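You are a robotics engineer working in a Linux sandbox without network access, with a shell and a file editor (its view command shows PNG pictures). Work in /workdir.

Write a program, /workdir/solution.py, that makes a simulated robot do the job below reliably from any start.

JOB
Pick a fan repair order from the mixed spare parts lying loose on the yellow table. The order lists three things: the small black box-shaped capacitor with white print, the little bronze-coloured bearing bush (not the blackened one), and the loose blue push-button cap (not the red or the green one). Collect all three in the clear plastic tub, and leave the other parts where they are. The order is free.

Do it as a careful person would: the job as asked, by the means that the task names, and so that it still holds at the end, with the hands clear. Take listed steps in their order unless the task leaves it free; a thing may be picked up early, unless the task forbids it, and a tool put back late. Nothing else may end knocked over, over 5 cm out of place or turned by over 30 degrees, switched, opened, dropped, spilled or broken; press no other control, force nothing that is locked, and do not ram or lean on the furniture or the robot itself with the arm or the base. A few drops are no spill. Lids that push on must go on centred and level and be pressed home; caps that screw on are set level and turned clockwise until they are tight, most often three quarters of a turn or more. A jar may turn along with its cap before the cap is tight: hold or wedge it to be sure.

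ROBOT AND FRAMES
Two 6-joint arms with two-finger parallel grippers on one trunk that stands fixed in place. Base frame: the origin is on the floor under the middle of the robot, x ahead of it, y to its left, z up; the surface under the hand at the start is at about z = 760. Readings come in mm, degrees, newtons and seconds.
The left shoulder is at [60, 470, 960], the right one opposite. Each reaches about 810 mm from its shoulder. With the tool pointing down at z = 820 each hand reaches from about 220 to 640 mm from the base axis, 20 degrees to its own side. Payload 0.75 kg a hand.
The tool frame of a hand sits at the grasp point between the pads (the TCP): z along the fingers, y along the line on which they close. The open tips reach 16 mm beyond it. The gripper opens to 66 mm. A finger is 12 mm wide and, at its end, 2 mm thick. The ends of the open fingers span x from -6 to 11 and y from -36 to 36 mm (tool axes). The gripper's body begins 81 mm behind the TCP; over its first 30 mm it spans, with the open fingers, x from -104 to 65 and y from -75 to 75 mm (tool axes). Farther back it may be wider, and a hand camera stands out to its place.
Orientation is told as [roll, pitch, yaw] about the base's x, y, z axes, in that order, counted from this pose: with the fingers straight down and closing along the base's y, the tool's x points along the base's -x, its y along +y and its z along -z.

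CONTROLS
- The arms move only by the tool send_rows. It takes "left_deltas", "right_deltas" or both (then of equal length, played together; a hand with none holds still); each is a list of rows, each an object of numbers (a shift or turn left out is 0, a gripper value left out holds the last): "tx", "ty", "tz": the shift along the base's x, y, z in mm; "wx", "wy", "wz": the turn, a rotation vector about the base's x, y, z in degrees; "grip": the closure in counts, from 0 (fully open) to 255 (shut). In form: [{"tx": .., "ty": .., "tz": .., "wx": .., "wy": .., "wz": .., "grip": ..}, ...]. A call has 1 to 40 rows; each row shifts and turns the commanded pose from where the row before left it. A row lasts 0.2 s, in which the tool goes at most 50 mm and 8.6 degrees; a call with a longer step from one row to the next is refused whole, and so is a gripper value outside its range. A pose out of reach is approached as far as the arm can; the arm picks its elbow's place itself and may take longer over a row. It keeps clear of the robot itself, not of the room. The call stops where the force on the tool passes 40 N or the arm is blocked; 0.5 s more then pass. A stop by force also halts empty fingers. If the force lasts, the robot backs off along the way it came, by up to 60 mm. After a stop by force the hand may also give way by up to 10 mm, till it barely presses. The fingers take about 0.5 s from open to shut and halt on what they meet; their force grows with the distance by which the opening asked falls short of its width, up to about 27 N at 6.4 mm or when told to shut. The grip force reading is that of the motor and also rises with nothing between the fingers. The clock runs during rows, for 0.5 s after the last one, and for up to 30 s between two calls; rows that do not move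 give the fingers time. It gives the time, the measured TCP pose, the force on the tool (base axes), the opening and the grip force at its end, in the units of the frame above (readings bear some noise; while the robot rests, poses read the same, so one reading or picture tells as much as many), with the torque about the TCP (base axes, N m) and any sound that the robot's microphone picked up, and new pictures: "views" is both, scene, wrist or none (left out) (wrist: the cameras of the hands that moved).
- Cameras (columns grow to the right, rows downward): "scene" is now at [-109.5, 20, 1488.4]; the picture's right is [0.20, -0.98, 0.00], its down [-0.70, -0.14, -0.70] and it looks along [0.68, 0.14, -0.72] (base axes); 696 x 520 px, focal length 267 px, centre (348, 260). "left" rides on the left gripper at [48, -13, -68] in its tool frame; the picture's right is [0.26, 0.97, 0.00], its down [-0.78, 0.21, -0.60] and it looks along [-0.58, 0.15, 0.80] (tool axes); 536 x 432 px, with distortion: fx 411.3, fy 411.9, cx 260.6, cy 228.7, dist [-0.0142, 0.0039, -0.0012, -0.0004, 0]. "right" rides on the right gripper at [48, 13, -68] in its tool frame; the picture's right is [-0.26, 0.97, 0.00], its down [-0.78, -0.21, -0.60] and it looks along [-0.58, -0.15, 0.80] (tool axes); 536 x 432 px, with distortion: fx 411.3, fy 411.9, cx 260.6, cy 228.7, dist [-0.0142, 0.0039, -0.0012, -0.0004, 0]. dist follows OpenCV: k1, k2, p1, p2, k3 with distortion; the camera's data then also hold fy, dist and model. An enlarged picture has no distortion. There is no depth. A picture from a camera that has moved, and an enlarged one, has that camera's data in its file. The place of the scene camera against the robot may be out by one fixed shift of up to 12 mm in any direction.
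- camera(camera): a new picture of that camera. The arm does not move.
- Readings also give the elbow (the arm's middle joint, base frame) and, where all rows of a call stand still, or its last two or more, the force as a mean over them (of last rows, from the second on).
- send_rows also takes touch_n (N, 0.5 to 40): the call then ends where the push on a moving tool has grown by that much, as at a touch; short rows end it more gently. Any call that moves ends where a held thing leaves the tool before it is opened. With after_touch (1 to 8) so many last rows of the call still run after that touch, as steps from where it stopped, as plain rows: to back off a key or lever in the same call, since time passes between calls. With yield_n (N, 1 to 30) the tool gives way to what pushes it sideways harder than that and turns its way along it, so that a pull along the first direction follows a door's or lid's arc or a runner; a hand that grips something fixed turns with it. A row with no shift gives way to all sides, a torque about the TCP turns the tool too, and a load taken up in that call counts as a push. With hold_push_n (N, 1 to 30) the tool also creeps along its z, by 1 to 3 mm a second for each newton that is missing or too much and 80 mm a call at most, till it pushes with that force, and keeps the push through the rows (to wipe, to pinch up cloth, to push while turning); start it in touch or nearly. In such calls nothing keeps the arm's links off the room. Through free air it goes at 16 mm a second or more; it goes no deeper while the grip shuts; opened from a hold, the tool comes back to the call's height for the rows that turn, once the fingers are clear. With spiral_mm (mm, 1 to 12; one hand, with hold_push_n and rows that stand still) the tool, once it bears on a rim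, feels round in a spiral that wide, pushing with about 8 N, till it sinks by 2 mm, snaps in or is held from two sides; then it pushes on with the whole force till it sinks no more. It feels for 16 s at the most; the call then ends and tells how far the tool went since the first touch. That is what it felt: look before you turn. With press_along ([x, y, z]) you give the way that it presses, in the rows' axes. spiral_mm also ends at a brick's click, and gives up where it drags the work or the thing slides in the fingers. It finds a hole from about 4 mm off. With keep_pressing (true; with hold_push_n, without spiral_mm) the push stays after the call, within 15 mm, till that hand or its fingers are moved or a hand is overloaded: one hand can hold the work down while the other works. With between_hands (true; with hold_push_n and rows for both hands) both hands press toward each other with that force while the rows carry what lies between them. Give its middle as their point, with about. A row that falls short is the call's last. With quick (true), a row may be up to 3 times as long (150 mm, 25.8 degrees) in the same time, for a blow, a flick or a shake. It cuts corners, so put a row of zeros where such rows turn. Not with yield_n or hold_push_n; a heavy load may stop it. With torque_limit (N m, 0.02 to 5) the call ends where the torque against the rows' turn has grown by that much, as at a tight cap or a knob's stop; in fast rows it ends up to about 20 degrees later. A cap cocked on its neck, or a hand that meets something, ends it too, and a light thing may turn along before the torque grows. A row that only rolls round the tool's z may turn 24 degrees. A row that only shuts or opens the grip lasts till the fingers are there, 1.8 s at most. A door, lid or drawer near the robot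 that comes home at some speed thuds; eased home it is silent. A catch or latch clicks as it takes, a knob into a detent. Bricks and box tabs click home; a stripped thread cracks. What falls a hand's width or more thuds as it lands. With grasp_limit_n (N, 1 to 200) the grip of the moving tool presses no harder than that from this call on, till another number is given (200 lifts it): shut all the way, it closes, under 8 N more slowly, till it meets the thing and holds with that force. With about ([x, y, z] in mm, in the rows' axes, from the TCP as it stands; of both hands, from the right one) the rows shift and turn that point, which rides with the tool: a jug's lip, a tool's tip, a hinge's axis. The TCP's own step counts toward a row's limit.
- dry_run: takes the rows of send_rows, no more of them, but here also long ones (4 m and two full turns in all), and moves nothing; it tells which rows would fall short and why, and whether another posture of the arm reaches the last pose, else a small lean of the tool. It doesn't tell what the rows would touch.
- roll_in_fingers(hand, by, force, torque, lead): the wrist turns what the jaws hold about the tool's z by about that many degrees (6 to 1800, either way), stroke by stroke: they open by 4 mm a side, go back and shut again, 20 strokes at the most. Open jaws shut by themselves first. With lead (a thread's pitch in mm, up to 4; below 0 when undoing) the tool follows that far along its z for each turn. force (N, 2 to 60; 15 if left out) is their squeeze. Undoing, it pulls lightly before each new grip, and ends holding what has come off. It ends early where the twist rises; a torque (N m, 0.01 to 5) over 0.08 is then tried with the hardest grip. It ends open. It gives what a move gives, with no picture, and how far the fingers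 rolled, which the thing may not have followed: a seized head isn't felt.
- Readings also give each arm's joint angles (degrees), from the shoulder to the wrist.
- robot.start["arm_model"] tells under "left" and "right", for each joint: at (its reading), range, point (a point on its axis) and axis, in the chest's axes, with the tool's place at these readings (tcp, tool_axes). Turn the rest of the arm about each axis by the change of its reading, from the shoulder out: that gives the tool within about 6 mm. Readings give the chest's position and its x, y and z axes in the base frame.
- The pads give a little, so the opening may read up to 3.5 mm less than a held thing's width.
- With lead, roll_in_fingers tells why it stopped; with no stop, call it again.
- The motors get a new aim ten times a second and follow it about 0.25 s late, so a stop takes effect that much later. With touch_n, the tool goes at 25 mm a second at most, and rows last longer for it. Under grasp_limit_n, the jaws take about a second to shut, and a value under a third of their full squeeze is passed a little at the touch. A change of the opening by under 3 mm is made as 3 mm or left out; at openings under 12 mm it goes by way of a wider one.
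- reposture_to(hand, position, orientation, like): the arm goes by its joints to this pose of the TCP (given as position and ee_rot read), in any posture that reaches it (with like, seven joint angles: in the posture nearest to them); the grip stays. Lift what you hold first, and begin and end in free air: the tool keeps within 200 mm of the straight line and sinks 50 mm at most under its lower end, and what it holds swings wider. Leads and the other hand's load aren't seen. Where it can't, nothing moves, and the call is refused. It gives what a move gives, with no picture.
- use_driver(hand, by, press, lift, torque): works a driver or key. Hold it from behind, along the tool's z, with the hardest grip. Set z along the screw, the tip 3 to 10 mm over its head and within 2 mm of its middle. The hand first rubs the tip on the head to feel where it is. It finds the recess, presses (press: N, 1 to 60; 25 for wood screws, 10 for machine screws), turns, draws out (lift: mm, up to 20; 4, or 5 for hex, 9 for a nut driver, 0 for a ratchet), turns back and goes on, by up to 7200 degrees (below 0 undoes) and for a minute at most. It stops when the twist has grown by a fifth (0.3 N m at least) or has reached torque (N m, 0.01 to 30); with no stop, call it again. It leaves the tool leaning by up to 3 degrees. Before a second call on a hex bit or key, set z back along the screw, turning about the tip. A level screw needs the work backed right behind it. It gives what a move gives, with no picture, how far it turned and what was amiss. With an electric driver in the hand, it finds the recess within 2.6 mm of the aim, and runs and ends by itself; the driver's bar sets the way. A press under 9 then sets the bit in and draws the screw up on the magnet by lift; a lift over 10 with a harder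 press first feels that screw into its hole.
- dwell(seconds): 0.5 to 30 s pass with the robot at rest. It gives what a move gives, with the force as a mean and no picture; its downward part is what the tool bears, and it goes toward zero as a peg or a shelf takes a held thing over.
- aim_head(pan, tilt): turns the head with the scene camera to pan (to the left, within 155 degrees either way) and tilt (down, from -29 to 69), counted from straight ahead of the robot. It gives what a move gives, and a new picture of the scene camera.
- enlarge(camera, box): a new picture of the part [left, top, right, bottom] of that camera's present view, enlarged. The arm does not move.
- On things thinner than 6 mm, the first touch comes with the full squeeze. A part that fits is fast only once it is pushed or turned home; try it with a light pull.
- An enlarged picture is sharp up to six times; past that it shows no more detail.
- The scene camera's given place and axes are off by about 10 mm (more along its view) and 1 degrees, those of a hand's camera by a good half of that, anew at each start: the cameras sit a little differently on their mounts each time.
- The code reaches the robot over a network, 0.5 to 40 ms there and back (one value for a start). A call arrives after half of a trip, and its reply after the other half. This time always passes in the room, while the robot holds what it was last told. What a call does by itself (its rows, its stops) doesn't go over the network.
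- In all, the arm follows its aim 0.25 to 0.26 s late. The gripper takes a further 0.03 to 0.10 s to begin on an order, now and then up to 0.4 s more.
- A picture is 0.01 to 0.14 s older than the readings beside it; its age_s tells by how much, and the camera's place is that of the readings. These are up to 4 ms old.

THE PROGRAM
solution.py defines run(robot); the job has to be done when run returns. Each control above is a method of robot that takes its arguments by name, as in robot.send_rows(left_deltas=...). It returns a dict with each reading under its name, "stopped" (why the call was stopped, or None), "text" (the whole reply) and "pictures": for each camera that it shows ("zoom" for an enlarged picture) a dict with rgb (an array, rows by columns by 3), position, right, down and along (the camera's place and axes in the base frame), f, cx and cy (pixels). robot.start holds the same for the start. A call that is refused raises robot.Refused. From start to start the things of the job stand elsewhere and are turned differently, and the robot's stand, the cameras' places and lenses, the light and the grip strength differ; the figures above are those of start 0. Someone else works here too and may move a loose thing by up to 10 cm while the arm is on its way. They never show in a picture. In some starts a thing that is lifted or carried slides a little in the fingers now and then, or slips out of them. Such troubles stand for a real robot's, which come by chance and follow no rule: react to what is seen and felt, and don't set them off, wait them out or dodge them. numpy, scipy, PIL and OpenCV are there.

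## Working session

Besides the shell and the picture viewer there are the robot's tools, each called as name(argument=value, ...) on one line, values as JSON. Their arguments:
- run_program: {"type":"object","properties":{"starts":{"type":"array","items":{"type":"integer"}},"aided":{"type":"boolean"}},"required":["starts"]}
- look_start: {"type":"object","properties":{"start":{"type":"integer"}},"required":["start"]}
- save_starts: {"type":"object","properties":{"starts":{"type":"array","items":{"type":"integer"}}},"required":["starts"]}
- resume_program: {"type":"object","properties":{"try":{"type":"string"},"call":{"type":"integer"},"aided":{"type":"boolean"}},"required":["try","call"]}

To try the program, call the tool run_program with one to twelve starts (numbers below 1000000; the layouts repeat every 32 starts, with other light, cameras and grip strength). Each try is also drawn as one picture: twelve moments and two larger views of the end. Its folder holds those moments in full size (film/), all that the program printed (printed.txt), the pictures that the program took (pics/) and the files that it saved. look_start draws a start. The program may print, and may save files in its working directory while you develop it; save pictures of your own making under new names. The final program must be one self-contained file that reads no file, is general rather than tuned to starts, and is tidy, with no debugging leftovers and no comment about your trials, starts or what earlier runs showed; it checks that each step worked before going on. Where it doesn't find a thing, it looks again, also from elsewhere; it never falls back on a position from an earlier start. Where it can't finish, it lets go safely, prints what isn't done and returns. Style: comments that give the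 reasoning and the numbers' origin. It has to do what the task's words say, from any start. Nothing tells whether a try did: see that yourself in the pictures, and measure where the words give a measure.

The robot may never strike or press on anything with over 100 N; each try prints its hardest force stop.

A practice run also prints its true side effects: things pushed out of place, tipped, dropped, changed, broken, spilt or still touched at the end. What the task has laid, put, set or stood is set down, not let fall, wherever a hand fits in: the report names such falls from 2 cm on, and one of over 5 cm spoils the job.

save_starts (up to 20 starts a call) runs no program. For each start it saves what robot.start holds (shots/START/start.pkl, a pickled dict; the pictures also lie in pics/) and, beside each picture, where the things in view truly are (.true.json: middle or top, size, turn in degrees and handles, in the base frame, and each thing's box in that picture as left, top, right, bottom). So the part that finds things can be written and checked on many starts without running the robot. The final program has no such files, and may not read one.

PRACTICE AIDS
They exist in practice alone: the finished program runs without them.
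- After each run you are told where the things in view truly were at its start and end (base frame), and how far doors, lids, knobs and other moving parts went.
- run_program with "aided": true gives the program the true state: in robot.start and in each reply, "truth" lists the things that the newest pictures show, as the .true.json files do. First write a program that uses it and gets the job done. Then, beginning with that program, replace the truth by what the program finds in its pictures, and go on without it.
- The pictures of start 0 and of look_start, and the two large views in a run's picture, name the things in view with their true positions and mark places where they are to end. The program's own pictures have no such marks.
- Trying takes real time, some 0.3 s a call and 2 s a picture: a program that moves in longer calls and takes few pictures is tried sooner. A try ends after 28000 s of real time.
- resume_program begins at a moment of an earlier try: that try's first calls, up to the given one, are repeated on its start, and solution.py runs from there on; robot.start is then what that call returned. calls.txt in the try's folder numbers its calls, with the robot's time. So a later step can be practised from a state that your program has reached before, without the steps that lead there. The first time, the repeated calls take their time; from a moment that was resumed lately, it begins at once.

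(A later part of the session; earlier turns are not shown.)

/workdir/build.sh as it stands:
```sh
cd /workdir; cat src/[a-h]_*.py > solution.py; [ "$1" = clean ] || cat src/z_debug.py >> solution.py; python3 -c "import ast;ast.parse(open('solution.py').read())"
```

```bash
cd /workdir && rm -rf src_v6 && cp -r src src_v6 && cat src/b_vision.py src/c_things.py
```

```text
# ---------------------------------------------------------------------------------------------------------------
# Pictures
# ---------------------------------------------------------------------------------------------------------------

class View:
    """A picture without distortion, with its camera's geometry and its pixels sorted by colour."""

    def __init__(self, picture):
        self.focal = np.array([picture["f"], picture.get("fy", picture["f"])])
        self.middle = np.array([picture["cx"], picture["cy"]])
        self.position = np.array(picture["position"])
        self.axes = np.array([picture["right"], picture["down"], picture["along"]])
        rgb = np.ascontiguousarray(picture["rgb"], np.float32)
        if "dist" in picture:
            lens = np.diag([*self.focal, 1.0])
            lens[:2, 2] = self.middle
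            size = rgb.shape[1::-1]
            maps = cv2.initUndistortRectifyMap(lens, np.array(picture["dist"]), None, lens, size, cv2.CV_32FC1)
            rgb = cv2.remap(rgb, *maps, cv2.INTER_LINEAR, borderMode=cv2.BORDER_REPLICATE)
        self.rgb = cv2.GaussianBlur(rgb, (0, 0), 0.8)  # evens out the grain
        self.hidden = np.zeros(rgb.shape[:2], bool)  # where the robot's own fingers are in the way
        self.sort_colours()

    def sort_colours(self):
        """Colours are taken relative to the yellow table in the same picture, which cancels light and colour cast."""
        r, g, b = self.rgb.transpose(2, 0, 1)
        yellow = (g > 0.7 * r) & (g < 1.08 * r) & (b < 0.65 * g) & (r > 70)
        tr, tg, tb = np.median(self.rgb[yellow], axis=0) if yellow.any() else (200.0, 168.0, 84.0)
        hue = g / (r + 1) * tr / tg  # 1 on the table, lit or shaded; about 0.7 on bronze and 0.3 on red
        chroma = (r + g - 2 * b) / (tr + tg - 2 * tb)  # 1 on the lit table, 0 on black, grey and white
        self.brightness = r / tr
        self.pale = np.float32((b - (r + g) * tb / (tr + tg)) / tr)  # the blue that yellow lacks: print, tub, glare
        red = (hue < 0.55) & (b > 0.6 * g) & (r > 0.3 * tr)
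        blue = (b > 1.3 * r + 0.04 * tr) & (b > g)
        green = (g > 1.2 * r + 0.05 * tr) & (g > 1.3 * b)
        # The blurred edge of a red thing on yellow looks bronze. A shadow is dim, but unlike black it stays yellow.
        bronze = (hue < 0.89) & (b < 0.62 * g) & (r > 0.25 * tr) & ~grown(red, 3)
        dark = (self.brightness + np.maximum(chroma, 0) < 0.47) & ~grown(red | blue | green, 2)
        # The strict tests lose about a pixel of blurred edge, which is given back.
        self.masks = {"red": grown(red, 1), "blue": grown(blue, 1), "dark": grown(dark, 1),
                      "green": green, "bronze": bronze}
        self.table = (abs(hue - 1) < 0.11) & (chroma > 0.3 * self.brightness) & ~dark

    def strokes(self, widest):
        """How far pale lines of up to so many pixels' width stand out from their surroundings."""
        return cv2.morphologyEx(self.pale, cv2.MORPH_TOPHAT, np.ones((int(widest) | 1,) * 2, np.uint8))

    def project(self, points):
        local = (points - self.position) @ self.axes.T
        return self.middle + self.focal * local[..., :2] / np.maximum(local[..., 2:], 1.0)

    def on_plane(self, pixel, z):
        ray = np.r_[(pixel - self.middle) / self.focal, 1.0] @ self.axes
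        return self.position + ray * (z - self.position[2]) / min(ray[2], -0.01)

    def scale(self, point):
        """Pixels per mm at this point."""
        return self.focal[0] / np.maximum((point - self.position) @ self.axes[2], 1.0)


def sample(image, pixels, beyond=0.0):
    rows_columns = [pixels[..., 1], pixels[..., 0]]
    return ndimage.map_coordinates(np.asarray(image, np.float32), rows_columns, order=1, cval=beyond)


def grown(mask, pixels):
    disc = cv2.getStructuringElement(cv2.MORPH_ELLIPSE, (2 * pixels + 1,) * 2)
    return cv2.dilate(mask.astype(np.uint8), disc) > 0


def contours(mask):
    return cv2.findContours(np.uint8(mask), cv2.RETR_EXTERNAL, cv2.CHAIN_APPROX_NONE)[0]


def area(polygon):
    return cv2.contourArea(polygon.astype(np.float32))


def filled(polygon, size):
    return cv2.fillPoly(np.zeros(size, np.uint8), [np.round(polygon * 16).astype(np.int32)], 1, shift=4) > 0


def outside(polygon, pixels):
    """How far each pixel lies outside a convex polygon; negative inside it."""
    sides = np.roll(polygon, -1, axis=0) - polygon
    normals = sides[:, ::-1] * [1, -1] / (np.linalg.norm(sides, axis=1, keepdims=True) + 1e-9)
    return (pixels @ normals.T - (polygon * normals).sum(axis=1)).max(axis=1)


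# ---------------------------------------------------------------------------------------------------------------
# Finding the parts and the tub
# ---------------------------------------------------------------------------------------------------------------

class Shape:
    """A convex body as it rests on the table: points on its skin, about the middle of its foot.

    `turns` tells whether its yaw matters, and `tabs` how far thin tabs may stand out along its x and y.
    """

    def __init__(self, points, turns=True, tabs=(0, 0)):
        self.points = np.array(points, float)
        self.size = np.ptp(self.points, axis=0)
        self.turns, self.tabs = turns, np.array(tabs)


def lathe(*profile):
    """Points on a round body, from (radius, height) pairs."""
    angles = np.radians(np.arange(0, 360, 15))
    return np.array([(r * np.cos(a), r * np.sin(a), z) for r, z in profile for a in angles])


def capacitor(length, width, height):
    """The capacitor on one of its faces. Its 8 mm solder tabs point along its 27 mm edge."""
    corners = [(x * length / 2, y * width / 2, z) for x in (-1, 1) for y in (-1, 1) for z in (0, height)]
    return Shape(corners, tabs=(8 * (length == 27), 8 * (width == 27)))


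# The parts' own sizes. Each kind has its colour and its ways of resting: the usual one, then those after a fall. The
# parts that stay are listed too, to be told from the wanted ones and kept clear of.
CAP_SKIN = lathe((7.2, 0), (7.2, 16.5), (6, 18))
CAP = [Shape(CAP_SKIN, turns=False), Shape(CAP_SKIN[:, ::-1] + [-9, 0, 7.2])]
BUSH = [Shape(lathe((5.1, 0), (6.9, 2.5), (7.5, 5.5), (6.9, 8.5), (5.1, 11)), turns=False)]  # nearly a ball
KINDS = {
    "capacitor": ("dark", [capacitor(37, 27, 15), capacitor(37, 15, 27), capacitor(27, 15, 37)]),
    "bronze bush": ("bronze", BUSH),
    "blue cap": ("blue", CAP),
    "red cap": ("red", CAP),
    "green cap": ("green", CAP),
    "blackened bush": ("dark", BUSH),
    "knob": ("dark", [Shape(lathe((20.5, 0), (20.5, 4), (14.5, 27)), turns=False)]),
    "guard nut": ("dark", [Shape(lathe((33, 0), (33, 13)), turns=False)]),
}


@dataclass
class Thing:
    name: str
    at: np.ndarray  # the middle of its foot
    yaw: float
    shape: Shape
    match: float  # how well its model explains the picture


def placed(points, at, yaw):
    cos, sin = np.cos(np.radians(yaw)), np.sin(np.radians(yaw))
    return points @ np.array([[cos, sin, 0], [-sin, cos, 0], [0, 0, 1]]) + at


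def silhouette(view, points, at, yaw):
    pixels = view.project(placed(points, at, yaw))
    return pixels[cv2.convexHull(pixels.astype(np.float32), returnPoints=False)[:, 0]]


def glossy_top(name, shape):
    """The corners of the capacitor's top. Its glossy sides may mirror the table, so that only the top looks black."""
    return shape.points[shape.points[:, 2] == shape.size[2]] if name == "capacitor" else None


def fit_pose(view, shape, top, start, outline):
    """Slides and turns a shape on the table until its silhouette, or else its top, has this outline."""
    soft = 1.0 + view.scale(start)  # misses of over a pixel and a millimetre count as outliers

    def misses(pose):
        at, yaw = start + np.r_[pose[:2], 0], pose[2] * shape.turns
        miss = outside(silhouette(view, shape.points, at, yaw), outline) + 0.5  # outline pixels lie half a pixel in
        if top is not None:
            top_miss = outside(silhouette(view, top, at, yaw), outline) + 0.5
            miss = np.minimum(abs(miss), np.hypot(top_miss, 0.3 * soft))
        return np.arctan(miss / soft)

    poses = [np.array([0, 0, yaw], float) for yaw in (range(0, 180, 10) if shape.turns else [0])]
    poses.sort(key=lambda pose: np.sum(misses(pose) ** 2))
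    fits = [optimize.least_squares(misses, pose, max_nfev=25, x_scale=[1, 1, 3]) for pose in poses[:4]]
    pose = min(fits, key=lambda fit: fit.cost).x
    return start + np.r_[pose[:2], 0], pose[2] * shape.turns


def judged(view, name, shape, at, yaw, blob, unseen):
    """The thing at this pose. Its match is the overlap of model and blob, about 0.9 for the right shape.

    Close calls go to the usual way of resting and to a shape in full view.
    """
    hull, top = silhouette(view, shape.points, at, yaw), glossy_top(name, shape)
    model = filled(hull, blob.shape) & ~unseen
    lacking = np.float32(model & ~blob)
    usual = shape is KINDS[name][1][0]
    hint = -0.05 * (not usual) - 0.4 * max(0.0, 1 - model.sum() / area(hull))
    if top is not None:
        # A side that is not black counts half against it, and not at all if it is still darker than a shadow.
        lacking *= np.where(filled(silhouette(view, top, at, yaw), blob.shape), 1, 0.5 * (view.brightness > 0.45))
        # White print covers 15 % of its largest face, and tells it from the knob.
        label = view.strokes(7 * view.scale(at))[filled(silhouette(view, top * [0.8, 0.8, 1], at, yaw), blob.shape)]
        hint += np.clip((label > 0.07).sum() / max(label.size, 1) - 0.08, -0.05, 0.1) if usual else -0.03
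    return Thing(name, at, yaw, shape, (model & blob).sum() / (blob.sum() + lacking.sum()) + hint)


def readings(view, name, shape, blob, unseen, outline):
    """What a blob of about the right size is as this shape: taken as the whole of it, or as only its top."""
    top, middle = glossy_top(name, shape), np.argwhere(blob).mean(axis=0)[::-1]
    for share in (0.5,) if top is None else (0.5, 1.0):
        start = np.r_[view.on_plane(middle, TABLE_Z + share * shape.size[2])[:2], TABLE_Z]
        if 0.28 < blob.sum() / area(silhouette(view, shape.points, start, 45)) < (1.7 if share < 1 else 0.9):
            yield judged(view, name, shape, *fit_pose(view, shape, top, start, outline), blob, unseen)


def blobs(view, colour, hidden):
    """Convex patches of a colour that have a part's size (50 to 6000 square mm) and the table around them."""
    size = hidden.shape
    for contour in contours(cv2.morphologyEx(np.uint8(view.masks[colour] & ~hidden), cv2.MORPH_CLOSE, np.ones((3, 3)))):
        scale = view.scale(view.on_plane(contour[:, 0].mean(axis=0), TABLE_Z))
        if not max(30, 50 * scale ** 2) < area(contour) < 6000 * scale ** 2:
            continue
        blob = filled(contour, size)
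        if colour == "dark":
            # Glare is filled in. Then what is under 6.6 mm wide is cut off, such as solder tabs in the shade.
            blob |= filled(cv2.convexHull(contour), size) & ~view.table
            blob &= grown(~grown(~blob & ~hidden, int(3.3 * scale)), int(4.3 * scale))
        around = grown(blob, 6) & ~grown(blob, 3) & ~hidden
        if view.table[around].sum() > 0.3 * around.sum():
            yield filled(cv2.convexHull(cv2.findNonZero(np.uint8(blob))), size) & ~hidden


def find_things(view, names=KINDS):
    """All that the blobs on the table could be, among these kinds. One blob may have several readings."""
    patches = [contour for contour in contours(view.table) if area(contour) > 0.02 * view.table.size]
    if not patches:
        return []
    hidden = view.hidden | grown(~filled(cv2.convexHull(np.vstack(patches)), view.hidden.shape), 2)
    hidden[[0, -1]] = hidden[:, [0, -1]] = True
    white = (view.pale > 0.18) & (view.brightness > 0.45) & ~grown(view.masks["blue"], 2)
    found = []
    for colour in sorted({KINDS[name][0] for name in names}):
        others = np.any([white] + [mask for other, mask in view.masks.items() if other != colour], axis=0)
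        for blob in blobs(view, colour, hidden):
            # A finger, the tub's rim or another part may cover this one, so an edge beside them tells nothing.
            unseen = hidden | others & ~blob
            outline = np.argwhere(blob & grown(~blob, 1) & ~grown(unseen, 2))[:, ::-1]
            for name in names:
                for shape in KINDS[name][1] if KINDS[name][0] == colour and len(outline) >= 12 else []:
                    found += readings(view, name, shape, blob, unseen, outline[::1 + len(outline) // 100])
    return [thing for thing in found if thing.match > 0.55]


def told_apart(found):
    """There is one part of each kind, and a blob is only one part: names are given out, best match first."""
    things = {}
    for thing in sorted(found, key=lambda thing: -thing.match):
        rivals = [other for other in things.values() if KINDS[other.name][0] == KINDS[thing.name][0]]
        if thing.match > 0.7 and thing.name not in things and all(
                apart(thing.at, other.at) > 0.4 * (thing.shape.size[1] + other.shape.size[1]) for other in rivals):
            things[thing.name] = thing
    return things


def rounded_box(half_x, half_y, corner, height, spacing):
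    """Evenly spaced points round a level rectangle with rounded corners."""
    angles = np.radians(np.arange(0.5, 361))
    normals = np.c_[np.cos(angles), np.sin(angles)]
    points = np.sign(normals) * [half_x - corner, half_y - corner] + corner * normals
    length = np.r_[0, np.cumsum(np.linalg.norm(np.diff(points, axis=0), axis=1))]
    steps = np.arange(0, length[-1], spacing)
    x, y = (np.interp(steps, length, column) for column in points.T)
    return np.c_[x, y, np.full(len(steps), height)]


# The clear tub (120 x 164 x 40) only shows as pale lines: its rim, which is the plainest and gets twice the points,
# the step under the rim, its foot and a ring in its floor.
TUB_RIM = rounded_box(58, 79, 17, 40, 1.5)
TUB_FOOT = rounded_box(47.5, 69, 13, 3, 3)
TUB_LINES = [TUB_RIM, rounded_box(55.5, 76.5, 17, 32, 3), TUB_FOOT, rounded_box(39, 61, 9, 5, 3)]


def line_evidence(view, scale):
    """For each pixel: 0.7 on a pale line, -0.3 on bare table, 0 where no line could be seen; and where one could."""
    ridge = np.clip(view.strokes(16 * scale) / 0.07 - 0.3, 0, 1)
    # The lines are widened by about a millimetre, which is as exact as the model is.
    ridge = cv2.dilate(ridge, np.ones((int(0.5 * scale + 0.6) * 2 + 1,) * 2, np.uint8))
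    ridge = cv2.GaussianBlur(ridge, (0, 0), 0.7 * scale)
    seen = cv2.blur(np.float32(view.table), (int(24 * scale),) * 2) > 0.3
    seen &= ~view.hidden & ~grown(view.masks["dark"], 3)
    return (ridge - 0.3) * seen, seen


def find_tub(views, middle, reach, yaws, rises=(0,), cell=1.5, least=0.5):
    """The pose within `reach` of `middle` at which the tub's lines lie best on the pale lines in the views.

    Each line is correlated with the evidence as projected onto the plane at its own height. `rises` allows for an
    error in the camera's height. The match is the mean evidence: about 0.45 to 0.7 for the tub and up to 0.3 for
    stray lines. It is scaled down where under the share `least` of the lines is in view.
    """
    scales = [view.focal[0] / np.linalg.norm(middle - view.position) for view in views]
    evidence, seen = zip(*map(line_evidence, views, scales))

    def gather(images, points):
        # Far points crowd into few pixels, and count the less for it.
        return sum(sample(image, view.project(points)) * np.minimum(view.scale(points) / scale, 1) ** 2
                   for view, image, scale in zip(views, images, scales)).astype(np.float32)

    side = int(102 / cell)  # half the tub's diagonal
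    half = side + int(reach / cell)
    grid = np.mgrid[-half:half + 1, -half:half + 1, :1][..., 0].transpose(1, 2, 0) * cell + middle
    poses = []
    for rise in rises:
        planes = [gather(evidence, grid + (rise + line[0, 2]) * UP) for line in TUB_LINES]
        for yaw in yaws:
            score = 0
            for line, plane in zip(TUB_LINES, planes):
                stencil = np.zeros((2 * side + 1,) * 2, np.float32)
                np.add.at(stencil, tuple(np.round(placed(line, 0, yaw)[:, :2] / cell + side).astype(int).T), 1)
                score = score + cv2.matchTemplate(plane, stencil, cv2.TM_CCORR)
            row, column = np.unravel_index(score.argmax(), score.shape)
            poses.append((score.max(), grid[row + side, column + side] + rise * UP, yaw))
    score, at, yaw = max(poses, key=lambda pose: pose[0])
    points = placed(np.vstack(TUB_LINES), at, yaw)
    return Thing("tub", at, yaw, None, score / max(gather(seen, points).sum(), least * len(points)))


def inside(tub, at, margin=0.0):
    """Whether a place is in the tub. The bound is its wall, 5 mm beyond its foot: no part outside comes that near."""
    return bool(np.all(abs(placed(at - tub.at, 0, -tub.yaw)[:2]) < TUB_FOOT.max(axis=0)[:2] + 5 + margin))


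def table_grid(xs, ys):
    return np.mgrid[xs, ys, TABLE_Z:TABLE_Z + 1][..., 0].transpose(1, 2, 0)


def front_edge(view):
    """The x of the table's front edge: the farthest line across the picture with a step of 10 % down in brightness."""
    grid = table_grid(np.s_[190:460:2], np.s_[-500:300:5])
    shade = sample(view.brightness, view.project(grid)) + 0.01
    dimmer = np.median(shade[:-4] / shade[4:], axis=1) < 0.9
    return grid[:-4, 0, 0][dimmer].max(initial=190)
```

```bash
cd /workdir && cat src/d_fingers.py
```

```text
# ---------------------------------------------------------------------------------------------------------------
# The hand cameras
# ---------------------------------------------------------------------------------------------------------------

# The last 25 mm of a finger as its camera sees it: the corners of its outline in tool axes, with the jaws shut.
FINGER_EDGE = np.array([[12.9, 12.35, -9.3], [7.87, 1.5, 15.7], [7.87, -0.1, 15.7],
                        [-2.15, -0.1, 15.7], [-10.8, 2.2, -9.3]])


class HandCamera:
    """A hand's camera, calibrated on the two fingers in its own picture.

    Its given place is some mm off, and the whole hand is some mm from where it is read. Once the camera's place
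    against the fingers is known, a part is measured against the very fingers that grip it, and both errors drop out.
    """

    def __init__(self, robot, arm):
        self.robot, self.arm = robot, arm
        view = View(robot.start["pictures"][arm.side])
        self.place = (view.position - arm.tip) @ arm.rot + TIP  # place and axes are kept in tool axes
        self.axes = view.axes @ arm.rot
        self.trust = 0.0  # the share of the fingers' outline that the best calibration so far explains
        self.calibrate(view)

    def finger(self, sign):
        return (FINGER_EDGE + [0, self.arm.width / 2, 0]) * [1, sign, 1]

    def edges(self, view):
        """Pixels along both fingers' outlines, and their outward normals."""
        pixels, normals = [], []
        for sign in (-1, 1):
            corners = view.project(self.finger(sign))
            for a, b, count in zip(corners, corners[1:], (16, 2, 10, 16)):
                pixels += list(np.linspace(a, b, count + 2)[1:-1])
                normals += [(b - a)[::-1] * [-sign, sign] / np.linalg.norm(b - a)] * count
        return np.array(pixels), np.array(normals)

    def calibrate(self, view):
        """Fits the outlines to the edges of the black fingers, and keeps the result if it is the best so far."""
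        light = np.minimum(view.brightness, 0.9)  # glints are to be no stronger edges than the table
        smooth = cv2.GaussianBlur(light, (0, 0), 1.5)
        # First a search over the camera's place, to about 20 mm each way.
        shifts = np.mgrid[-80:81:3, -80:81:3].reshape(2, -1, 1).transpose(1, 2, 0)
        view.axes, places = self.axes, []
        for depth in np.arange(-20, 21, 2.0):
            view.position = self.place + depth * self.axes[2]
            pixels, normals = self.edges(view)
            outer, inner = (sample(smooth, pixels + side * normals + shifts, np.nan) for side in (4, -4))
            contrast = np.nan_to_num(outer - inner).mean(axis=1)
            sideways = shifts[contrast.argmax(), 0] @ self.axes[:2] / view.scale(TIP)
            places.append((contrast.max(), view.position - sideways))
        view.position = max(places, key=lambda place: place[0])[1]
        # Then a fit to the steepest edge near each outline pixel. The given axes are good to about a degree, so a
        # degree of change counts like a pixel of miss.
        for reach in (8, 4):
            pixels, normals = self.edges(view)
            steps = np.arange(-reach, reach, 0.25)
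            profiles = sample(light, pixels[:, None] + steps[:, None] * normals[:, None], np.nan)
            slopes = np.nan_to_num(np.gradient(profiles, 0.25, axis=1))
            seen = pixels + steps[slopes.argmax(axis=1), None] * normals
            sharp = slopes.max(axis=1) > 0.04

            def misses(pose):
                view.position, view.axes = pose[:3], self.axes @ turn("xyz", pose[3:])
                return np.r_[((self.edges(view)[0] - seen) * normals).sum(axis=1) * sharp, pose[3:]]

            pose = optimize.least_squares(misses, np.r_[view.position, 0, 0, 0], loss="soft_l1", f_scale=0.7).x
            share = (sharp & (abs(misses(pose)[:-3]) < 1.0)).reshape(2, -1).mean(axis=1).min()
        if share > max(self.trust, 0.5):
            self.place, self.axes, self.trust = view.position, view.axes, share

    def look(self):
        """A new picture with the fingers masked out, placed by the arm's readings."""
        view = View(self.robot.camera(camera=self.arm.side)["pictures"][self.arm.side])
        if self.trust < 0.9:
            self.calibrate(view)
        view.position, view.axes = self.place, self.axes
        for sign in (-1, 1):
            corners = view.project(self.finger(sign))
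            # The finger's two long edges are drawn on to beyond the picture's border.
            near, far = (end + 20 * (end - tip) for tip, end in (corners[[1, 0]], corners[[3, 4]]))
            view.hidden |= grown(filled(np.vstack([near, corners, far]), view.hidden.shape), 4)
        view.position = self.arm.tip + self.arm.rot @ (self.place - TIP)
        view.axes = self.axes @ self.arm.rot.T
        return view
```

```bash
cd /workdir && sh build.sh clean && wc -l solution.py && awk 'length>120' solution.py; grep -n -i "debug\|truth\|trial\|start [0-9]\|open(\|pickle\|imwrite\|TODO" solution.py; python3 -m pyflakes solution.py 2>&1 | head; md5sum solution.py
```

```text
1176 solution.py
python3.13: No module named pyflakes
660e472309ba66c377a6fc7170fa0a48  solution.py
```

run_program(starts=[416,417,418,419,420,421,422,423,424,425,426])

```text
start 416: the program ran to its end; ended at 149 s after 149 calls; force stops 0; side effects: none; picture: runs/027_start416/film.png
truly, at the start (base frame, mm): run capacitor middle [439.0, -142.0, 767.0], turned 152.0 degrees; parts tub middle [460.0, 12.0, 780.0], turned 90.0 degrees; bronze bearing bush middle [341.0, 104.0, 765.0], turned -48.0 degrees; spare key cap middle [276.0, -24.0, 769.0], turned -92.0 degrees; blackened worn bush middle [325.0, 180.0, 765.0], turned -90.0 degrees; spare key cap middle [305.0, -120.0, 769.0], turned -90.0 degrees; guard nut middle [480.0, 200.0, 766.0], turned -90.0 degrees; spare key cap middle [445.0, -240.0, 769.0], turned -90.0 degrees; left table drawer middle [440.0, 165.0, 658.0], slid to 0.0 (shut 0.0, open 340.0); spinner knob middle [440.0, -350.0, 773.0], turned -90.0 degrees; socket switch middle [594.0, 372.0, 794.0], turned to -12.0 degrees (shut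 -12.0, open 12.0)
truly, at the end (base frame, mm): run capacitor middle [407.0, -5.0, 771.0], turned -84.0 degrees; parts tub middle [460.0, 7.0, 780.0], turned 89.0 degrees; bronze bearing bush middle [507.0, -8.0, 769.0], turned -26.0 degrees; spare key cap middle [482.0, -5.0, 773.0], turned -54.0 degrees; spinner knob middle [440.0, -350.0, 773.0], turned -90.0 degrees; spare key cap middle [445.0, -240.0, 769.0], turned -90.0 degrees; blackened worn bush middle [325.0, 180.0, 765.0], turned -90.0 degrees; socket switch middle [594.0, 372.0, 794.0], turned to -12.0 degrees (shut -12.0, open 12.0); guard nut middle [480.0, 200.0, 766.0], turned -90.0 degrees; right table drawer middle [440.0, -380.0, 658.0], slid to 0.0 (shut 0.0, open 340.0); spare key cap middle [305.0, -120.0, 769.0], turned -90.0 degrees; ring clasp middle [635.0, -555.0, 764.0], turned to 50.0 degrees (shut 0.0, open 70.0); left table drawer middle [440.0, 165.0, 658.0], slid to 0.0 (shut 0.0, open 340.0)
truly, parts that move: left table drawer slides from 0 (shut) to 340 (open) mm: 0 at the start, 0 to 0 on the way, 0 at the end; socket switch turns from -12 (shut) to 12 (open) degrees: -12 at the start, -12 to -12 on the way, -12 at the end; right table drawer slides from 0 (shut) to 340 (open) mm: 0 at the start, 0 to 0 on the way, 0 at the end; ring clasp turns from 0 (shut) to 70 (open) degrees: 50 at the start, 50 to 50 on the way, 50 at the end; tilt knob turns from -180 (shut) to 90 (open) degrees: -0 at the start, -0 to -0 on the way, -0 at the end; high speed button slides from 0 (shut) to 7 (open) mm: -0 at the start, -0 to -0 on the way, -0 at the end; fan motor turns from -15 (shut) to 23 (open) degrees: 20.2 at the start, 20.2 to 20.2 on the way, 20.2 at the end; motor shaft turns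 from 0 (shut) to 360 (open) degrees: 0 at the start, 0 to 0 on the way, 0 at the end
Looking again: stopped in row 7 (right hand): the held thing left the tool; the commanded pose is now the measured one
All three parts are in the tub.

start 417: the program ran to its end; ended at 189 s after 187 calls; force stops 0; side effects: none; picture: runs/027_start417/film.png
truly, at the start (base frame, mm): run capacitor middle [413.0, -80.0, 767.0], turned -68.0 degrees; parts tub middle [547.0, 12.0, 780.0], turned 5.0 degrees; bronze bearing bush middle [322.0, 155.0, 765.0], turned -20.0 degrees; spare key cap middle [322.0, 9.0, 769.0], turned 125.0 degrees; spare key cap middle [355.0, -20.0, 769.0], turned -90.0 degrees; spare key cap middle [495.0, -140.0, 769.0], turned -90.0 degrees; spinner knob middle [490.0, -250.0, 773.0], turned -90.0 degrees; blackened worn bush middle [375.0, 280.0, 765.0], turned -90.0 degrees; right table drawer middle [490.0, -280.0, 658.0], slid to 0.0 (shut 0.0, open 340.0)
truly, at the end (base frame, mm): run capacitor middle [549.0, -10.0, 771.0], turned -71.0 degrees; parts tub middle [552.0, 11.0, 780.0], turned 4.0 degrees; bronze bearing bush middle [546.0, 44.0, 769.0], turned -13.0 degrees; spare key cap middle [582.0, 33.0, 773.0], turned 143.0 degrees; blackened worn bush middle [375.0, 280.0, 765.0], turned -90.0 degrees; spinner knob middle [490.0, -250.0, 773.0], turned -90.0 degrees; guard nut middle [530.0, 300.0, 766.0], turned -90.0 degrees; socket switch middle [644.0, 472.0, 794.0], turned to -12.0 degrees (shut -12.0, open 12.0); spare key cap middle [495.0, -140.0, 769.0], turned -90.0 degrees; right table drawer middle [490.0, -280.0, 658.0], slid to 0.0 (shut 0.0, open 340.0); left table drawer middle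 [490.0, 265.0, 658.0], slid to 0.0 (shut 0.0, open 340.0); ring clasp middle [685.0, -455.0, 764.0], turned to 50.0 degrees (shut 0.0, open 70.0); spare key cap middle [355.0, -20.0, 769.0], turned -90.0 degrees
truly, parts that move: right table drawer slides from 0 (shut) to 340 (open) mm: 0 at the start, 0 to 0 on the way, 0 at the end; socket switch turns from -12 (shut) to 12 (open) degrees: -12 at the start, -12 to -12 on the way, -12 at the end; left table drawer slides from 0 (shut) to 340 (open) mm: 0 at the start, 0 to 0 on the way, 0 at the end; ring clasp turns from 0 (shut) to 70 (open) degrees: 50 at the start, 50 to 50 on the way, 50 at the end; tilt knob turns from -180 (shut) to 90 (open) degrees: -0 at the start, -0 to -0 on the way, -0 at the end; fan motor turns from -15 (shut) to 23 (open) degrees: 20.2 at the start, 20.2 to 20.2 on the way, 20.2 at the end; motor shaft turns from 0 (shut) to 360 (open) degrees: 0 at the start, 0 to 0 on the way, 0 at the end
Looking again: stopped in row 5 (right hand): the held thing left the tool; the commanded pose is now the measured one
All three parts are in the tub.

start 418: the program ran to its end; ended at 180 s after 185 calls; force stops 0; side effects: none; picture: runs/027_start418/film.png
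truly, at the start (base frame, mm): run capacitor middle [437.0, -218.0, 767.0], turned -99.0 degrees; parts tub middle [564.0, -8.0, 780.0], turned 40.0 degrees; bronze bearing bush middle [510.0, 146.0, 765.0], turned -72.0 degrees; spare key cap middle [388.0, 159.0, 769.0], turned 107.0 degrees; blackened worn bush middle [425.0, 230.0, 765.0], turned -90.0 degrees; spare key cap middle [405.0, -70.0, 769.0], turned -90.0 degrees; guard nut middle [580.0, 250.0, 766.0], turned -90.0 degrees; spare key cap middle [545.0, -190.0, 769.0], turned -90.0 degrees; left table drawer middle [540.0, 215.0, 658.0], slid to 0.0 (shut 0.0, open 340.0); spinner knob middle [540.0, -300.0, 773.0], turned -90.0 degrees; socket switch middle [695.0, 422.0, 794.0], turned to -12.0 degrees (shut -12.0, open 12.0)
truly, at the end (base frame, mm): run capacitor middle [564.0, -18.0, 771.0], turned -54.0 degrees; parts tub middle [565.0, -6.0, 780.0], turned 40.0 degrees; bronze bearing bush middle [540.0, 18.0, 769.0], turned -81.0 degrees; spare key cap middle [515.0, 21.0, 773.0], turned 103.0 degrees; blackened worn bush middle [425.0, 230.0, 765.0], turned -90.0 degrees; spinner knob middle [540.0, -300.0, 773.0], turned -90.0 degrees; guard nut middle [580.0, 250.0, 766.0], turned -90.0 degrees; right table drawer middle [540.0, -330.0, 658.0], slid to 0.0 (shut 0.0, open 340.0); socket switch middle [695.0, 422.0, 794.0], turned to -12.0 degrees (shut -12.0, open 12.0); left table drawer middle [540.0, 215.0, 658.0], slid to 0.0 (shut 0.0, open 340.0)
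truly, parts that move: left table drawer slides from 0 (shut) to 340 (open) mm: 0 at the start, 0 to 0 on the way, 0 at the end; socket switch turns from -12 (shut) to 12 (open) degrees: -12 at the start, -12 to -12 on the way, -12 at the end; right table drawer slides from 0 (shut) to 340 (open) mm: 0 at the start, 0 to 0 on the way, 0 at the end; high speed button slides from 0 (shut) to 7 (open) mm: -0 at the start, -0 to -0 on the way, -0 at the end
All three parts are in the tub.

start 419: the program ran to its end; ended at 251 s after 251 calls; force stops 0; side effects: none; picture: runs/027_start419/film.png
truly, at the start (base frame, mm): run capacitor middle [305.0, -164.0, 767.0], turned 156.0 degrees; parts tub middle [416.0, -161.0, 780.0], turned 177.0 degrees; bronze bearing bush middle [354.0, 175.0, 765.0], turned -167.0 degrees; spare key cap middle [312.0, -21.0, 769.0], turned -157.0 degrees; guard nut middle [430.0, 150.0, 766.0], turned -90.0 degrees; spare key cap middle [395.0, -290.0, 769.0], turned -90.0 degrees; spare key cap middle [255.0, -170.0, 769.0], turned -90.0 degrees; spinner knob middle [390.0, -400.0, 773.0], turned -90.0 degrees; socket switch middle [545.0, 322.0, 794.0], turned to -12.0 degrees (shut -12.0, open 12.0)
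truly, at the end (base frame, mm): run capacitor middle [453.0, -110.0, 771.0], turned 69.0 degrees; parts tub middle [457.0, -77.0, 780.0], turned 177.0 degrees; bronze bearing bush middle [464.0, -45.0, 769.0], turned 162.0 degrees; spinner knob middle [390.0, -400.0, 773.0], turned -90.0 degrees; spare key cap middle [395.0, -290.0, 769.0], turned -90.0 degrees; socket switch middle [545.0, 322.0, 794.0], turned to -12.0 degrees (shut -12.0, open 12.0); spare key cap middle [255.0, -170.0, 769.0], turned -90.0 degrees; guard nut middle [430.0, 150.0, 766.0], turned -90.0 degrees; blackened worn bush middle [275.0, 130.0, 765.0], turned -90.0 degrees; ring clasp middle [585.0, -605.0, 764.0], turned to 50.0 degrees (shut 0.0, open 70.0)
truly, parts that move: socket switch turns from -12 (shut) to 12 (open) degrees: -12 at the start, -12 to -12 on the way, -12 at the end; ring clasp turns from 0 (shut) to 70 (open) degrees: 50 at the start, 50 to 50 on the way, 50 at the end; motor shaft turns from 0 (shut) to 360 (open) degrees: 0 at the start, 0 to 0 on the way, 0 at the end; high speed button slides from 0 (shut) to 7 (open) mm: -0 at the start, -0 to -0 on the way, -0 at the end; fan motor turns from -15 (shut) to 23 (open) degrees: 20.2 at the start, 20.2 to 20.2 on the way, 20.2 at the end; medium speed button slides from 0 (shut) to 7 (open) mm: -0 at the start, -0 to -0 on the way, -0 at the end
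Looking again: the tub is not where it was
All three parts are in the tub.

start 420: the program ran to its end; ended at 191 s after 199 calls; force stops 0; side effects: none; picture: runs/027_start420/film.png
truly, at the start (base frame, mm): run capacitor middle [263.0, -404.0, 767.0], turned -152.0 degrees; parts tub middle [482.0, -40.0, 780.0], turned -11.0 degrees; spare key cap middle [358.0, 31.0, 769.0], turned -53.0 degrees; guard nut middle [480.0, 100.0, 766.0], turned -90.0 degrees; spare key cap middle [445.0, -340.0, 769.0], turned -90.0 degrees; left table drawer middle [440.0, 65.0, 658.0], slid to 0.0 (shut 0.0, open 340.0); spinner knob middle [440.0, -450.0, 773.0], turned -90.0 degrees; socket switch middle [595.0, 272.0, 794.0], turned to -12.0 degrees (shut -12.0, open 12.0)
truly, at the end (base frame, mm): run capacitor middle [488.0, -55.0, 771.0], turned -43.0 degrees; parts tub middle [484.0, -38.0, 780.0], turned -11.0 degrees; bronze bearing bush middle [501.0, 5.0, 769.0], turned 66.0 degrees; spare key cap middle [493.0, -18.0, 773.0], turned -38.0 degrees; spinner knob middle [440.0, -450.0, 773.0], turned -90.0 degrees; spare key cap middle [445.0, -340.0, 769.0], turned -90.0 degrees; spare key cap middle [305.0, -220.0, 769.0], turned -90.0 degrees; socket switch middle [595.0, 272.0, 794.0], turned to -12.0 degrees (shut -12.0, open 12.0); right table drawer middle [440.0, -480.0, 658.0], slid to 0.0 (shut 0.0, open 340.0); blackened worn bush middle [325.0, 80.0, 765.0], turned -90.0 degrees; guard nut middle [480.0, 100.0, 766.0], turned -90.0 degrees
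truly, parts that move: left table drawer slides from 0 (shut) to 340 (open) mm: 0 at the start, 0 to 0 on the way, 0 at the end; socket switch turns from -12 (shut) to 12 (open) degrees: -12 at the start, -12 to -12 on the way, -12 at the end; right table drawer slides from 0 (shut) to 340 (open) mm: 0 at the start, 0 to 0 on the way, 0 at the end; ring clasp turns from 0 (shut) to 70 (open) degrees: 50 at the start, 50 to 50 on the way, 50 at the end; high speed button slides from 0 (shut) to 7 (open) mm: -0 at the start, -0 to -0 on the way, -0 at the end; tilt knob turns from -180 (shut) to 90 (open) degrees: -0 at the start, -0 to -0 on the way, -0 at the end; medium speed button slides from 0 (shut) to 7 (open) mm: -0 at the start, -0 to -0 on the way, -0 at the end; low speed button slides from 0 (shut) to 7 (open) mm: -0 at the start, -0 to -0 on the way, -0 at the end
All three parts are in the tub.

start 421: the program ran to its end; ended at 170 s after 187 calls; force stops 0; side effects: none; picture: runs/027_start421/film.png
truly, at the start (base frame, mm): run capacitor middle [421.0, -247.0, 767.0], turned -80.0 degrees; parts tub middle [437.0, -82.0, 780.0], turned -169.0 degrees; bronze bearing bush middle [345.0, 95.0, 765.0], turned -80.0 degrees; spare key cap middle [341.0, 11.0, 769.0], turned 83.0 degrees; spare key cap middle [395.0, -290.0, 769.0], turned -90.0 degrees; spinner knob middle [390.0, -400.0, 773.0], turned -90.0 degrees; blackened worn bush middle [275.0, 130.0, 765.0], turned -90.0 degrees; spare key cap middle [255.0, -170.0, 769.0], turned -90.0 degrees; guard nut middle [430.0, 150.0, 766.0], turned -90.0 degrees; microfibre towel middle [743.0, -327.0, 773.0], its own corners [[776.0, -342.0, 763.0], [552.0, -379.0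, 764.0], [774.0, -258.0, 790.0], [929.0, -296.0, 774.0]], 56% lying open
truly, at the end (base frame, mm): run capacitor middle [454.0, -94.0, 771.0], turned -67.0 degrees; parts tub middle [438.0, -81.0, 780.0], turned -169.0 degrees; bronze bearing bush middle [439.0, -43.0, 769.0], turned -69.0 degrees; spare key cap middle [413.0, -65.0, 773.0], turned -8.0 degrees; spinner knob middle [390.0, -400.0, 773.0], turned -90.0 degrees; spare key cap middle [395.0, -290.0, 769.0], turned -90.0 degrees; socket switch middle [545.0, 322.0, 794.0], turned to -12.0 degrees (shut -12.0, open 12.0); spare key cap middle [255.0, -170.0, 769.0], turned -90.0 degrees; guard nut middle [430.0, 150.0, 766.0], turned -90.0 degrees; blackened worn bush middle [275.0, 130.0, 765.0], turned -90.0 degrees; ring clasp middle [585.0, -605.0, 764.0], turned to 50.0 degrees (shut 0.0, open 70.0)
truly, parts that move: socket switch turns from -12 (shut) to 12 (open) degrees: -12 at the start, -12 to -12 on the way, -12 at the end; ring clasp turns from 0 (shut) to 70 (open) degrees: 50 at the start, 50 to 50 on the way, 50 at the end; motor shaft turns from 0 (shut) to 360 (open) degrees: 0 at the start, 0 to 0 on the way, 0 at the end; tilt knob turns from -180 (shut) to 90 (open) degrees: -0 at the start, -0 to -0 on the way, -0 at the end; high speed button slides from 0 (shut) to 7 (open) mm: -0 at the start, -0 to -0 on the way, -0 at the end; medium speed button slides from 0 (shut) to 7 (open) mm: -0 at the start, -0 to -0 on the way, -0 at the end; low speed button slides from 0 (shut) to 7 (open) mm: -0 at the start, -0 to -0 on the way, -0 at the end
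All three parts are in the tub.

start 422: the program ran to its end; ended at 169 s after 181 calls; force stops 0; side effects: none; picture: runs/027_start422/film.png
truly, at the start (base frame, mm): run capacitor middle [328.0, -176.0, 767.0], turned -18.0 degrees; parts tub middle [479.0, -168.0, 780.0], turned 152.0 degrees; bronze bearing bush middle [352.0, 119.0, 765.0], turned -5.0 degrees; spare key cap middle [386.0, -30.0, 769.0], turned -162.0 degrees; spare key cap middle [305.0, -220.0, 769.0], turned -90.0 degrees; blackened worn bush middle [325.0, 80.0, 765.0], turned -90.0 degrees; guard nut middle [480.0, 100.0, 766.0], turned -90.0 degrees; spare key cap middle [445.0, -340.0, 769.0], turned -90.0 degrees; spinner knob middle [440.0, -450.0, 773.0], turned -90.0 degrees; left table drawer middle [440.0, 65.0, 658.0], slid to 0.0 (shut 0.0, open 340.0)
truly, at the end (base frame, mm): run capacitor middle [498.0, -134.0, 771.0], turned -28.0 degrees; parts tub middle [480.0, -168.0, 780.0], turned 152.0 degrees; bronze bearing bush middle [448.0, -214.0, 769.0], turned -11.0 degrees; spare key cap middle [474.0, -195.0, 773.0], turned -158.0 degrees; spinner knob middle [440.0, -450.0, 773.0], turned -90.0 degrees; spare key cap middle [445.0, -340.0, 769.0], turned -90.0 degrees; socket switch middle [595.0, 272.0, 794.0], turned to -12.0 degrees (shut -12.0, open 12.0); right table drawer middle [440.0, -480.0, 658.0], slid to 0.0 (shut 0.0, open 340.0); blackened worn bush middle [325.0, 80.0, 765.0], turned -90.0 degrees; guard nut middle [480.0, 100.0, 766.0], turned -90.0 degrees
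truly, parts that move: left table drawer slides from 0 (shut) to 340 (open) mm: 0 at the start, 0 to 0 on the way, 0 at the end; socket switch turns from -12 (shut) to 12 (open) degrees: -12 at the start, -12 to -12 on the way, -12 at the end; right table drawer slides from 0 (shut) to 340 (open) mm: 0 at the start, 0 to 0 on the way, 0 at the end; tilt knob turns from -180 (shut) to 90 (open) degrees: -0 at the start, -0 to -0 on the way, -0 at the end; fan motor turns from -15 (shut) to 23 (open) degrees: 20.2 at the start, 20.2 to 20.2 on the way, 20.2 at the end
All three parts are in the tub.

start 423: the program ran to its end; ended at 200 s after 197 calls; force stops 0; side effects: none; picture: runs/027_start423/film.png
truly, at the start (base frame, mm): run capacitor middle [380.0, -204.0, 767.0], turned 50.0 degrees; parts tub middle [486.0, -35.0, 780.0], turned 1.0 degrees; bronze bearing bush middle [400.0, 196.0, 765.0], turned 78.0 degrees; spare key cap middle [311.0, 35.0, 769.0], turned -129.0 degrees; spare key cap middle [305.0, -20.0, 769.0], turned -90.0 degrees; spare key cap middle [445.0, -140.0, 769.0], turned -90.0 degrees; spinner knob middle [440.0, -250.0, 773.0], turned -90.0 degrees; blackened worn bush middle [325.0, 280.0, 765.0], turned -90.0 degrees; guard nut middle [480.0, 300.0, 766.0], turned -90.0 degrees; right table drawer middle [440.0, -280.0, 658.0], slid to 0.0 (shut 0.0, open 340.0); left table drawer middle [440.0, 265.0, 658.0], slid to 0.0 (shut 0.0, open 340.0)
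truly, at the end (base frame, mm): run capacitor middle [490.0, -54.0, 771.0], turned 136.0 degrees; parts tub middle [487.0, -34.0, 780.0], turned 1.0 degrees; bronze bearing bush middle [477.0, 5.0, 769.0], turned 45.0 degrees; spare key cap middle [504.0, -22.0, 773.0], turned -126.0 degrees; blackened worn bush middle [325.0, 280.0, 765.0], turned -90.0 degrees; spinner knob middle [440.0, -250.0, 773.0], turned -90.0 degrees; guard nut middle [480.0, 300.0, 766.0], turned -90.0 degrees; socket switch middle [595.0, 472.0, 794.0], turned to -12.0 degrees (shut -12.0, open 12.0); spare key cap middle [445.0, -140.0, 769.0], turned -90.0 degrees; right table drawer middle [440.0, -280.0, 658.0], slid to 0.0 (shut 0.0, open 340.0); left table drawer middle [440.0, 265.0, 658.0], slid to 0.0 (shut 0.0, open 340.0); ring clasp middle [635.0, -455.0, 764.0], turned to 50.0 degrees (shut 0.0, open 70.0); spare key cap middle [305.0, -20.0, 769.0], turned -90.0 degrees
truly, parts that move: right table drawer slides from 0 (shut) to 340 (open) mm: 0 at the start, 0 to 0 on the way, 0 at the end; left table drawer slides from 0 (shut) to 340 (open) mm: 0 at the start, 0 to 0 on the way, 0 at the end; socket switch turns from -12 (shut) to 12 (open) degrees: -12 at the start, -12 to -12 on the way, -12 at the end; ring clasp turns from 0 (shut) to 70 (open) degrees: 50 at the start, 50 to 50 on the way, 50 at the end; motor shaft turns from 0 (shut) to 360 (open) degrees: 0 at the start, 0 to 0 on the way, 0 at the end; tilt knob turns from -180 (shut) to 90 (open) degrees: -0 at the start, -0 to -0 on the way, -0 at the end; fan motor turns from -15 (shut) to 23 (open) degrees: 20.2 at the start, 20.2 to 20.2 on the way, 20.2 at the end
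Looking again: the blue cap is not where it was
All three parts are in the tub.

start 424: the program ran to its end; ended at 182 s after 193 calls; force stops 0; side effects: none; picture: runs/027_start424/film.png
truly, at the start (base frame, mm): run capacitor middle [349.0, -184.0, 767.0], turned -101.0 degrees; parts tub middle [484.0, -70.0, 780.0], turned 24.0 degrees; bronze bearing bush middle [339.0, 17.0, 765.0], turned 100.0 degrees; spare key cap middle [291.0, 88.0, 769.0], turned -57.0 degrees; blackened worn bush middle [325.0, 230.0, 765.0], turned -90.0 degrees; spare key cap middle [305.0, -70.0, 769.0], turned -90.0 degrees; guard nut middle [480.0, 250.0, 766.0], turned -90.0 degrees; spare key cap middle [445.0, -190.0, 769.0], turned -90.0 degrees; spinner knob middle [440.0, -300.0, 773.0], turned -90.0 degrees; left table drawer middle [440.0, 215.0, 658.0], slid to 0.0 (shut 0.0, open 340.0)
truly, at the end (base frame, mm): run capacitor middle [491.0, -87.0, 771.0], turned -52.0 degrees; parts tub middle [487.0, -67.0, 780.0], turned 24.0 degrees; bronze bearing bush middle [451.0, -46.0, 769.0], turned 61.0 degrees; spare key cap middle [491.0, -31.0, 773.0], turned -44.0 degrees; spinner knob middle [440.0, -300.0, 773.0], turned -90.0 degrees; blackened worn bush middle [325.0, 230.0, 765.0], turned -90.0 degrees; guard nut middle [480.0, 250.0, 766.0], turned -90.0 degrees; spare key cap middle [445.0, -190.0, 769.0], turned -90.0 degrees; socket switch middle [595.0, 422.0, 794.0], turned to -12.0 degrees (shut -12.0, open 12.0); right table drawer middle [440.0, -330.0, 658.0], slid to 0.0 (shut 0.0, open 340.0); ring clasp middle [635.0, -505.0, 764.0], turned to 50.0 degrees (shut 0.0, open 70.0); spare key cap middle [305.0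, -70.0, 769.0], turned -90.0 degrees; left table drawer middle [440.0, 215.0, 658.0], slid to 0.0 (shut 0.0, open 340.0)
truly, parts that move: left table drawer slides from 0 (shut) to 340 (open) mm: 0 at the start, 0 to 0 on the way, 0 at the end; socket switch turns from -12 (shut) to 12 (open) degrees: -12 at the start, -12 to -12 on the way, -12 at the end; right table drawer slides from 0 (shut) to 340 (open) mm: 0 at the start, 0 to 0 on the way, 0 at the end; ring clasp turns from 0 (shut) to 70 (open) degrees: 50 at the start, 50 to 50 on the way, 50 at the end; motor shaft turns from 0 (shut) to 360 (open) degrees: 0 at the start, 0 to 0 on the way, 0 at the end; tilt knob turns from -180 (shut) to 90 (open) degrees: -0 at the start, -0 to -0 on the way, -0 at the end
Looking again: the blue cap is not where it was
All three parts are in the tub.

start 425: the program ran to its end; ended at 186 s after 183 calls; force stops 0; side effects: none; picture: runs/027_start425/film.png
truly, at the start (base frame, mm): run capacitor middle [523.0, -162.0, 767.0], turned -91.0 degrees; parts tub middle [574.0, 29.0, 780.0], turned -44.0 degrees; bronze bearing bush middle [447.0, -23.0, 765.0], turned -61.0 degrees; spare key cap middle [390.0, -34.0, 769.0], turned 15.0 degrees; blackened worn bush middle [425.0, 180.0, 765.0], turned -90.0 degrees; spare key cap middle [405.0, -120.0, 769.0], turned -90.0 degrees; guard nut middle [580.0, 200.0, 766.0], turned -90.0 degrees; left table drawer middle [540.0, 165.0, 658.0], slid to 0.0 (shut 0.0, open 340.0); spare key cap middle [545.0, -240.0, 769.0], turned -90.0 degrees
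truly, at the end (base frame, mm): run capacitor middle [563.0, 27.0, 771.0], turned -43.0 degrees; parts tub middle [575.0, 30.0, 780.0], turned -44.0 degrees; bronze bearing bush middle [606.0, 61.0, 769.0], turned -77.0 degrees; spare key cap middle [584.0, 64.0, 771.0], turned 84.0 degrees; spinner knob middle [540.0, -350.0, 773.0], turned -90.0 degrees; blackened worn bush middle [425.0, 180.0, 765.0], turned -90.0 degrees; spare key cap middle [545.0, -240.0, 769.0], turned -90.0 degrees; spare key cap middle [405.0, -120.0, 769.0], turned -90.0 degrees; guard nut middle [580.0, 200.0, 766.0], turned -90.0 degrees; right table drawer middle [540.0, -380.0, 658.0], slid to 0.0 (shut 0.0, open 340.0); socket switch middle [694.0, 372.0, 794.0], turned to -12.0 degrees (shut -12.0, open 12.0)
truly, parts that move: left table drawer slides from 0 (shut) to 340 (open) mm: 0 at the start, 0 to 0 on the way, 0 at the end; socket switch turns from -12 (shut) to 12 (open) degrees: -12 at the start, -12 to -12 on the way, -12 at the end; right table drawer slides from 0 (shut) to 340 (open) mm: 0 at the start, 0 to 0 on the way, 0 at the end; motor shaft turns from 0 (shut) to 360 (open) degrees: 0 at the start, 0 to 0 on the way, 0 at the end; tilt knob turns from -180 (shut) to 90 (open) degrees: -0 at the start, -0 to -0 on the way, -0 at the end; high speed button slides from 0 (shut) to 7 (open) mm: -0 at the start, -0 to -0 on the way, -0 at the end; medium speed button slides from 0 (shut) to 7 (open) mm: -0 at the start, -0 to -0 on the way, -0 at the end; low speed button slides from 0 (shut) to 7 (open) mm: -0 at the start, -0 to -0 on the way, -0 at the end
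Looking again: the blue cap is not where it was
All three parts are in the tub.

start 426: the program ran to its end; ended at 190 s after 193 calls; force stops 0; side effects: none; picture: runs/027_start426/film.png
truly, at the start (base frame, mm): run capacitor middle [420.0, -228.0, 767.0], turned 35.0 degrees; parts tub middle [413.0, -89.0, 780.0], turned -154.0 degrees; bronze bearing bush middle [348.0, 168.0, 765.0], turned -56.0 degrees; spare key cap middle [290.0, -98.0, 769.0], turned 82.0 degrees; guard nut middle [430.0, 150.0, 766.0], turned -90.0 degrees; spare key cap middle [395.0, -290.0, 769.0], turned -90.0 degrees; spare key cap middle [255.0, -170.0, 769.0], turned -90.0 degrees; spinner knob middle [390.0, -400.0, 773.0], turned -90.0 degrees; socket switch middle [545.0, 322.0, 794.0], turned to -12.0 degrees (shut -12.0, open 12.0)
truly, at the end (base frame, mm): run capacitor middle [411.0, -107.0, 771.0], turned 135.0 degrees; parts tub middle [414.0, -89.0, 780.0], turned -154.0 degrees; bronze bearing bush middle [404.0, -67.0, 769.0], turned -66.0 degrees; spare key cap middle [373.0, -69.0, 773.0], turned 52.0 degrees; spinner knob middle [390.0, -400.0, 773.0], turned -90.0 degrees; spare key cap middle [395.0, -290.0, 769.0], turned -90.0 degrees; socket switch middle [545.0, 322.0, 794.0], turned to -12.0 degrees (shut -12.0, open 12.0); spare key cap middle [255.0, -170.0, 769.0], turned -90.0 degrees; guard nut middle [430.0, 150.0, 766.0], turned -90.0 degrees; blackened worn bush middle [275.0, 130.0, 765.0], turned -90.0 degrees; ring clasp middle [585.0, -605.0, 764.0], turned to 50.0 degrees (shut 0.0, open 70.0)
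truly, parts that move: socket switch turns from -12 (shut) to 12 (open) degrees: -12 at the start, -12 to -12 on the way, -12 at the end; ring clasp turns from 0 (shut) to 70 (open) degrees: 50 at the start, 50 to 50 on the way, 50 at the end; motor shaft turns from 0 (shut) to 360 (open) degrees: 0 at the start, 0 to 0 on the way, 0 at the end; tilt knob turns from -180 (shut) to 90 (open) degrees: -0 at the start, -0 to -0 on the way, -0 at the end; fan motor turns from -15 (shut) to 23 (open) degrees: 20.2 at the start, 20.2 to 20.2 on the way, 20.2 at the end
All three parts are in the tub.
```

```bash
cd /workdir && cat ends.py; python3 ends.py 027; ls runs/027_start419 runs/027_start419/film; ls runs/027_start419/pics | tail -12
```

```text
exec(open('lib.py').read())
# ends.py RUN... : last scene tile round the tub for each start
ims=[];names=[]
for r in sys.argv[1:]:
  for d in sorted(glob.glob(f'runs/{r}_start*')):
    V=[View(loadpic(f)) for f in sorted(glob.glob(f'{d}/pics/*zoom.png'))[-3:]]
    t=find_tub(V,np.array([450,-100,761.]),400,range(0,180,6),cell=3,least=.5); c=t.at+20*UP
    v=min(V,key=lambda v:abs(v.project(c)[0]-v.rgb.shape[1]/2))
    ims.append(cv2.resize(cv2.getRectSubPix(np.uint8(v.rgb),(210,160),tuple(v.project(c).tolist())),None,fx=1.6,fy=1.6,interpolation=cv2.INTER_CUBIC)); names.append(d[5:])
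mont(ims,4,'tmp/m.png',names)
runs/027_start419:
calls.txt
film
film.png
pics
printed.txt
solution.py

runs/027_start419/film:
00_0s.png
01_21s.png
02_37s.png
03_59s.png
04_75s.png
05_92s.png
06_114s.png
07_135s.png
08_159s.png
09_188s.png
10_223s.png
11_251s.png
226_right.json
226_right.png
228_right.json
228_right.png
245_right.json
245_right.png
281_zoom.json
281_zoom.png
282_zoom.json
282_zoom.png
283_zoom.json
283_zoom.png
```

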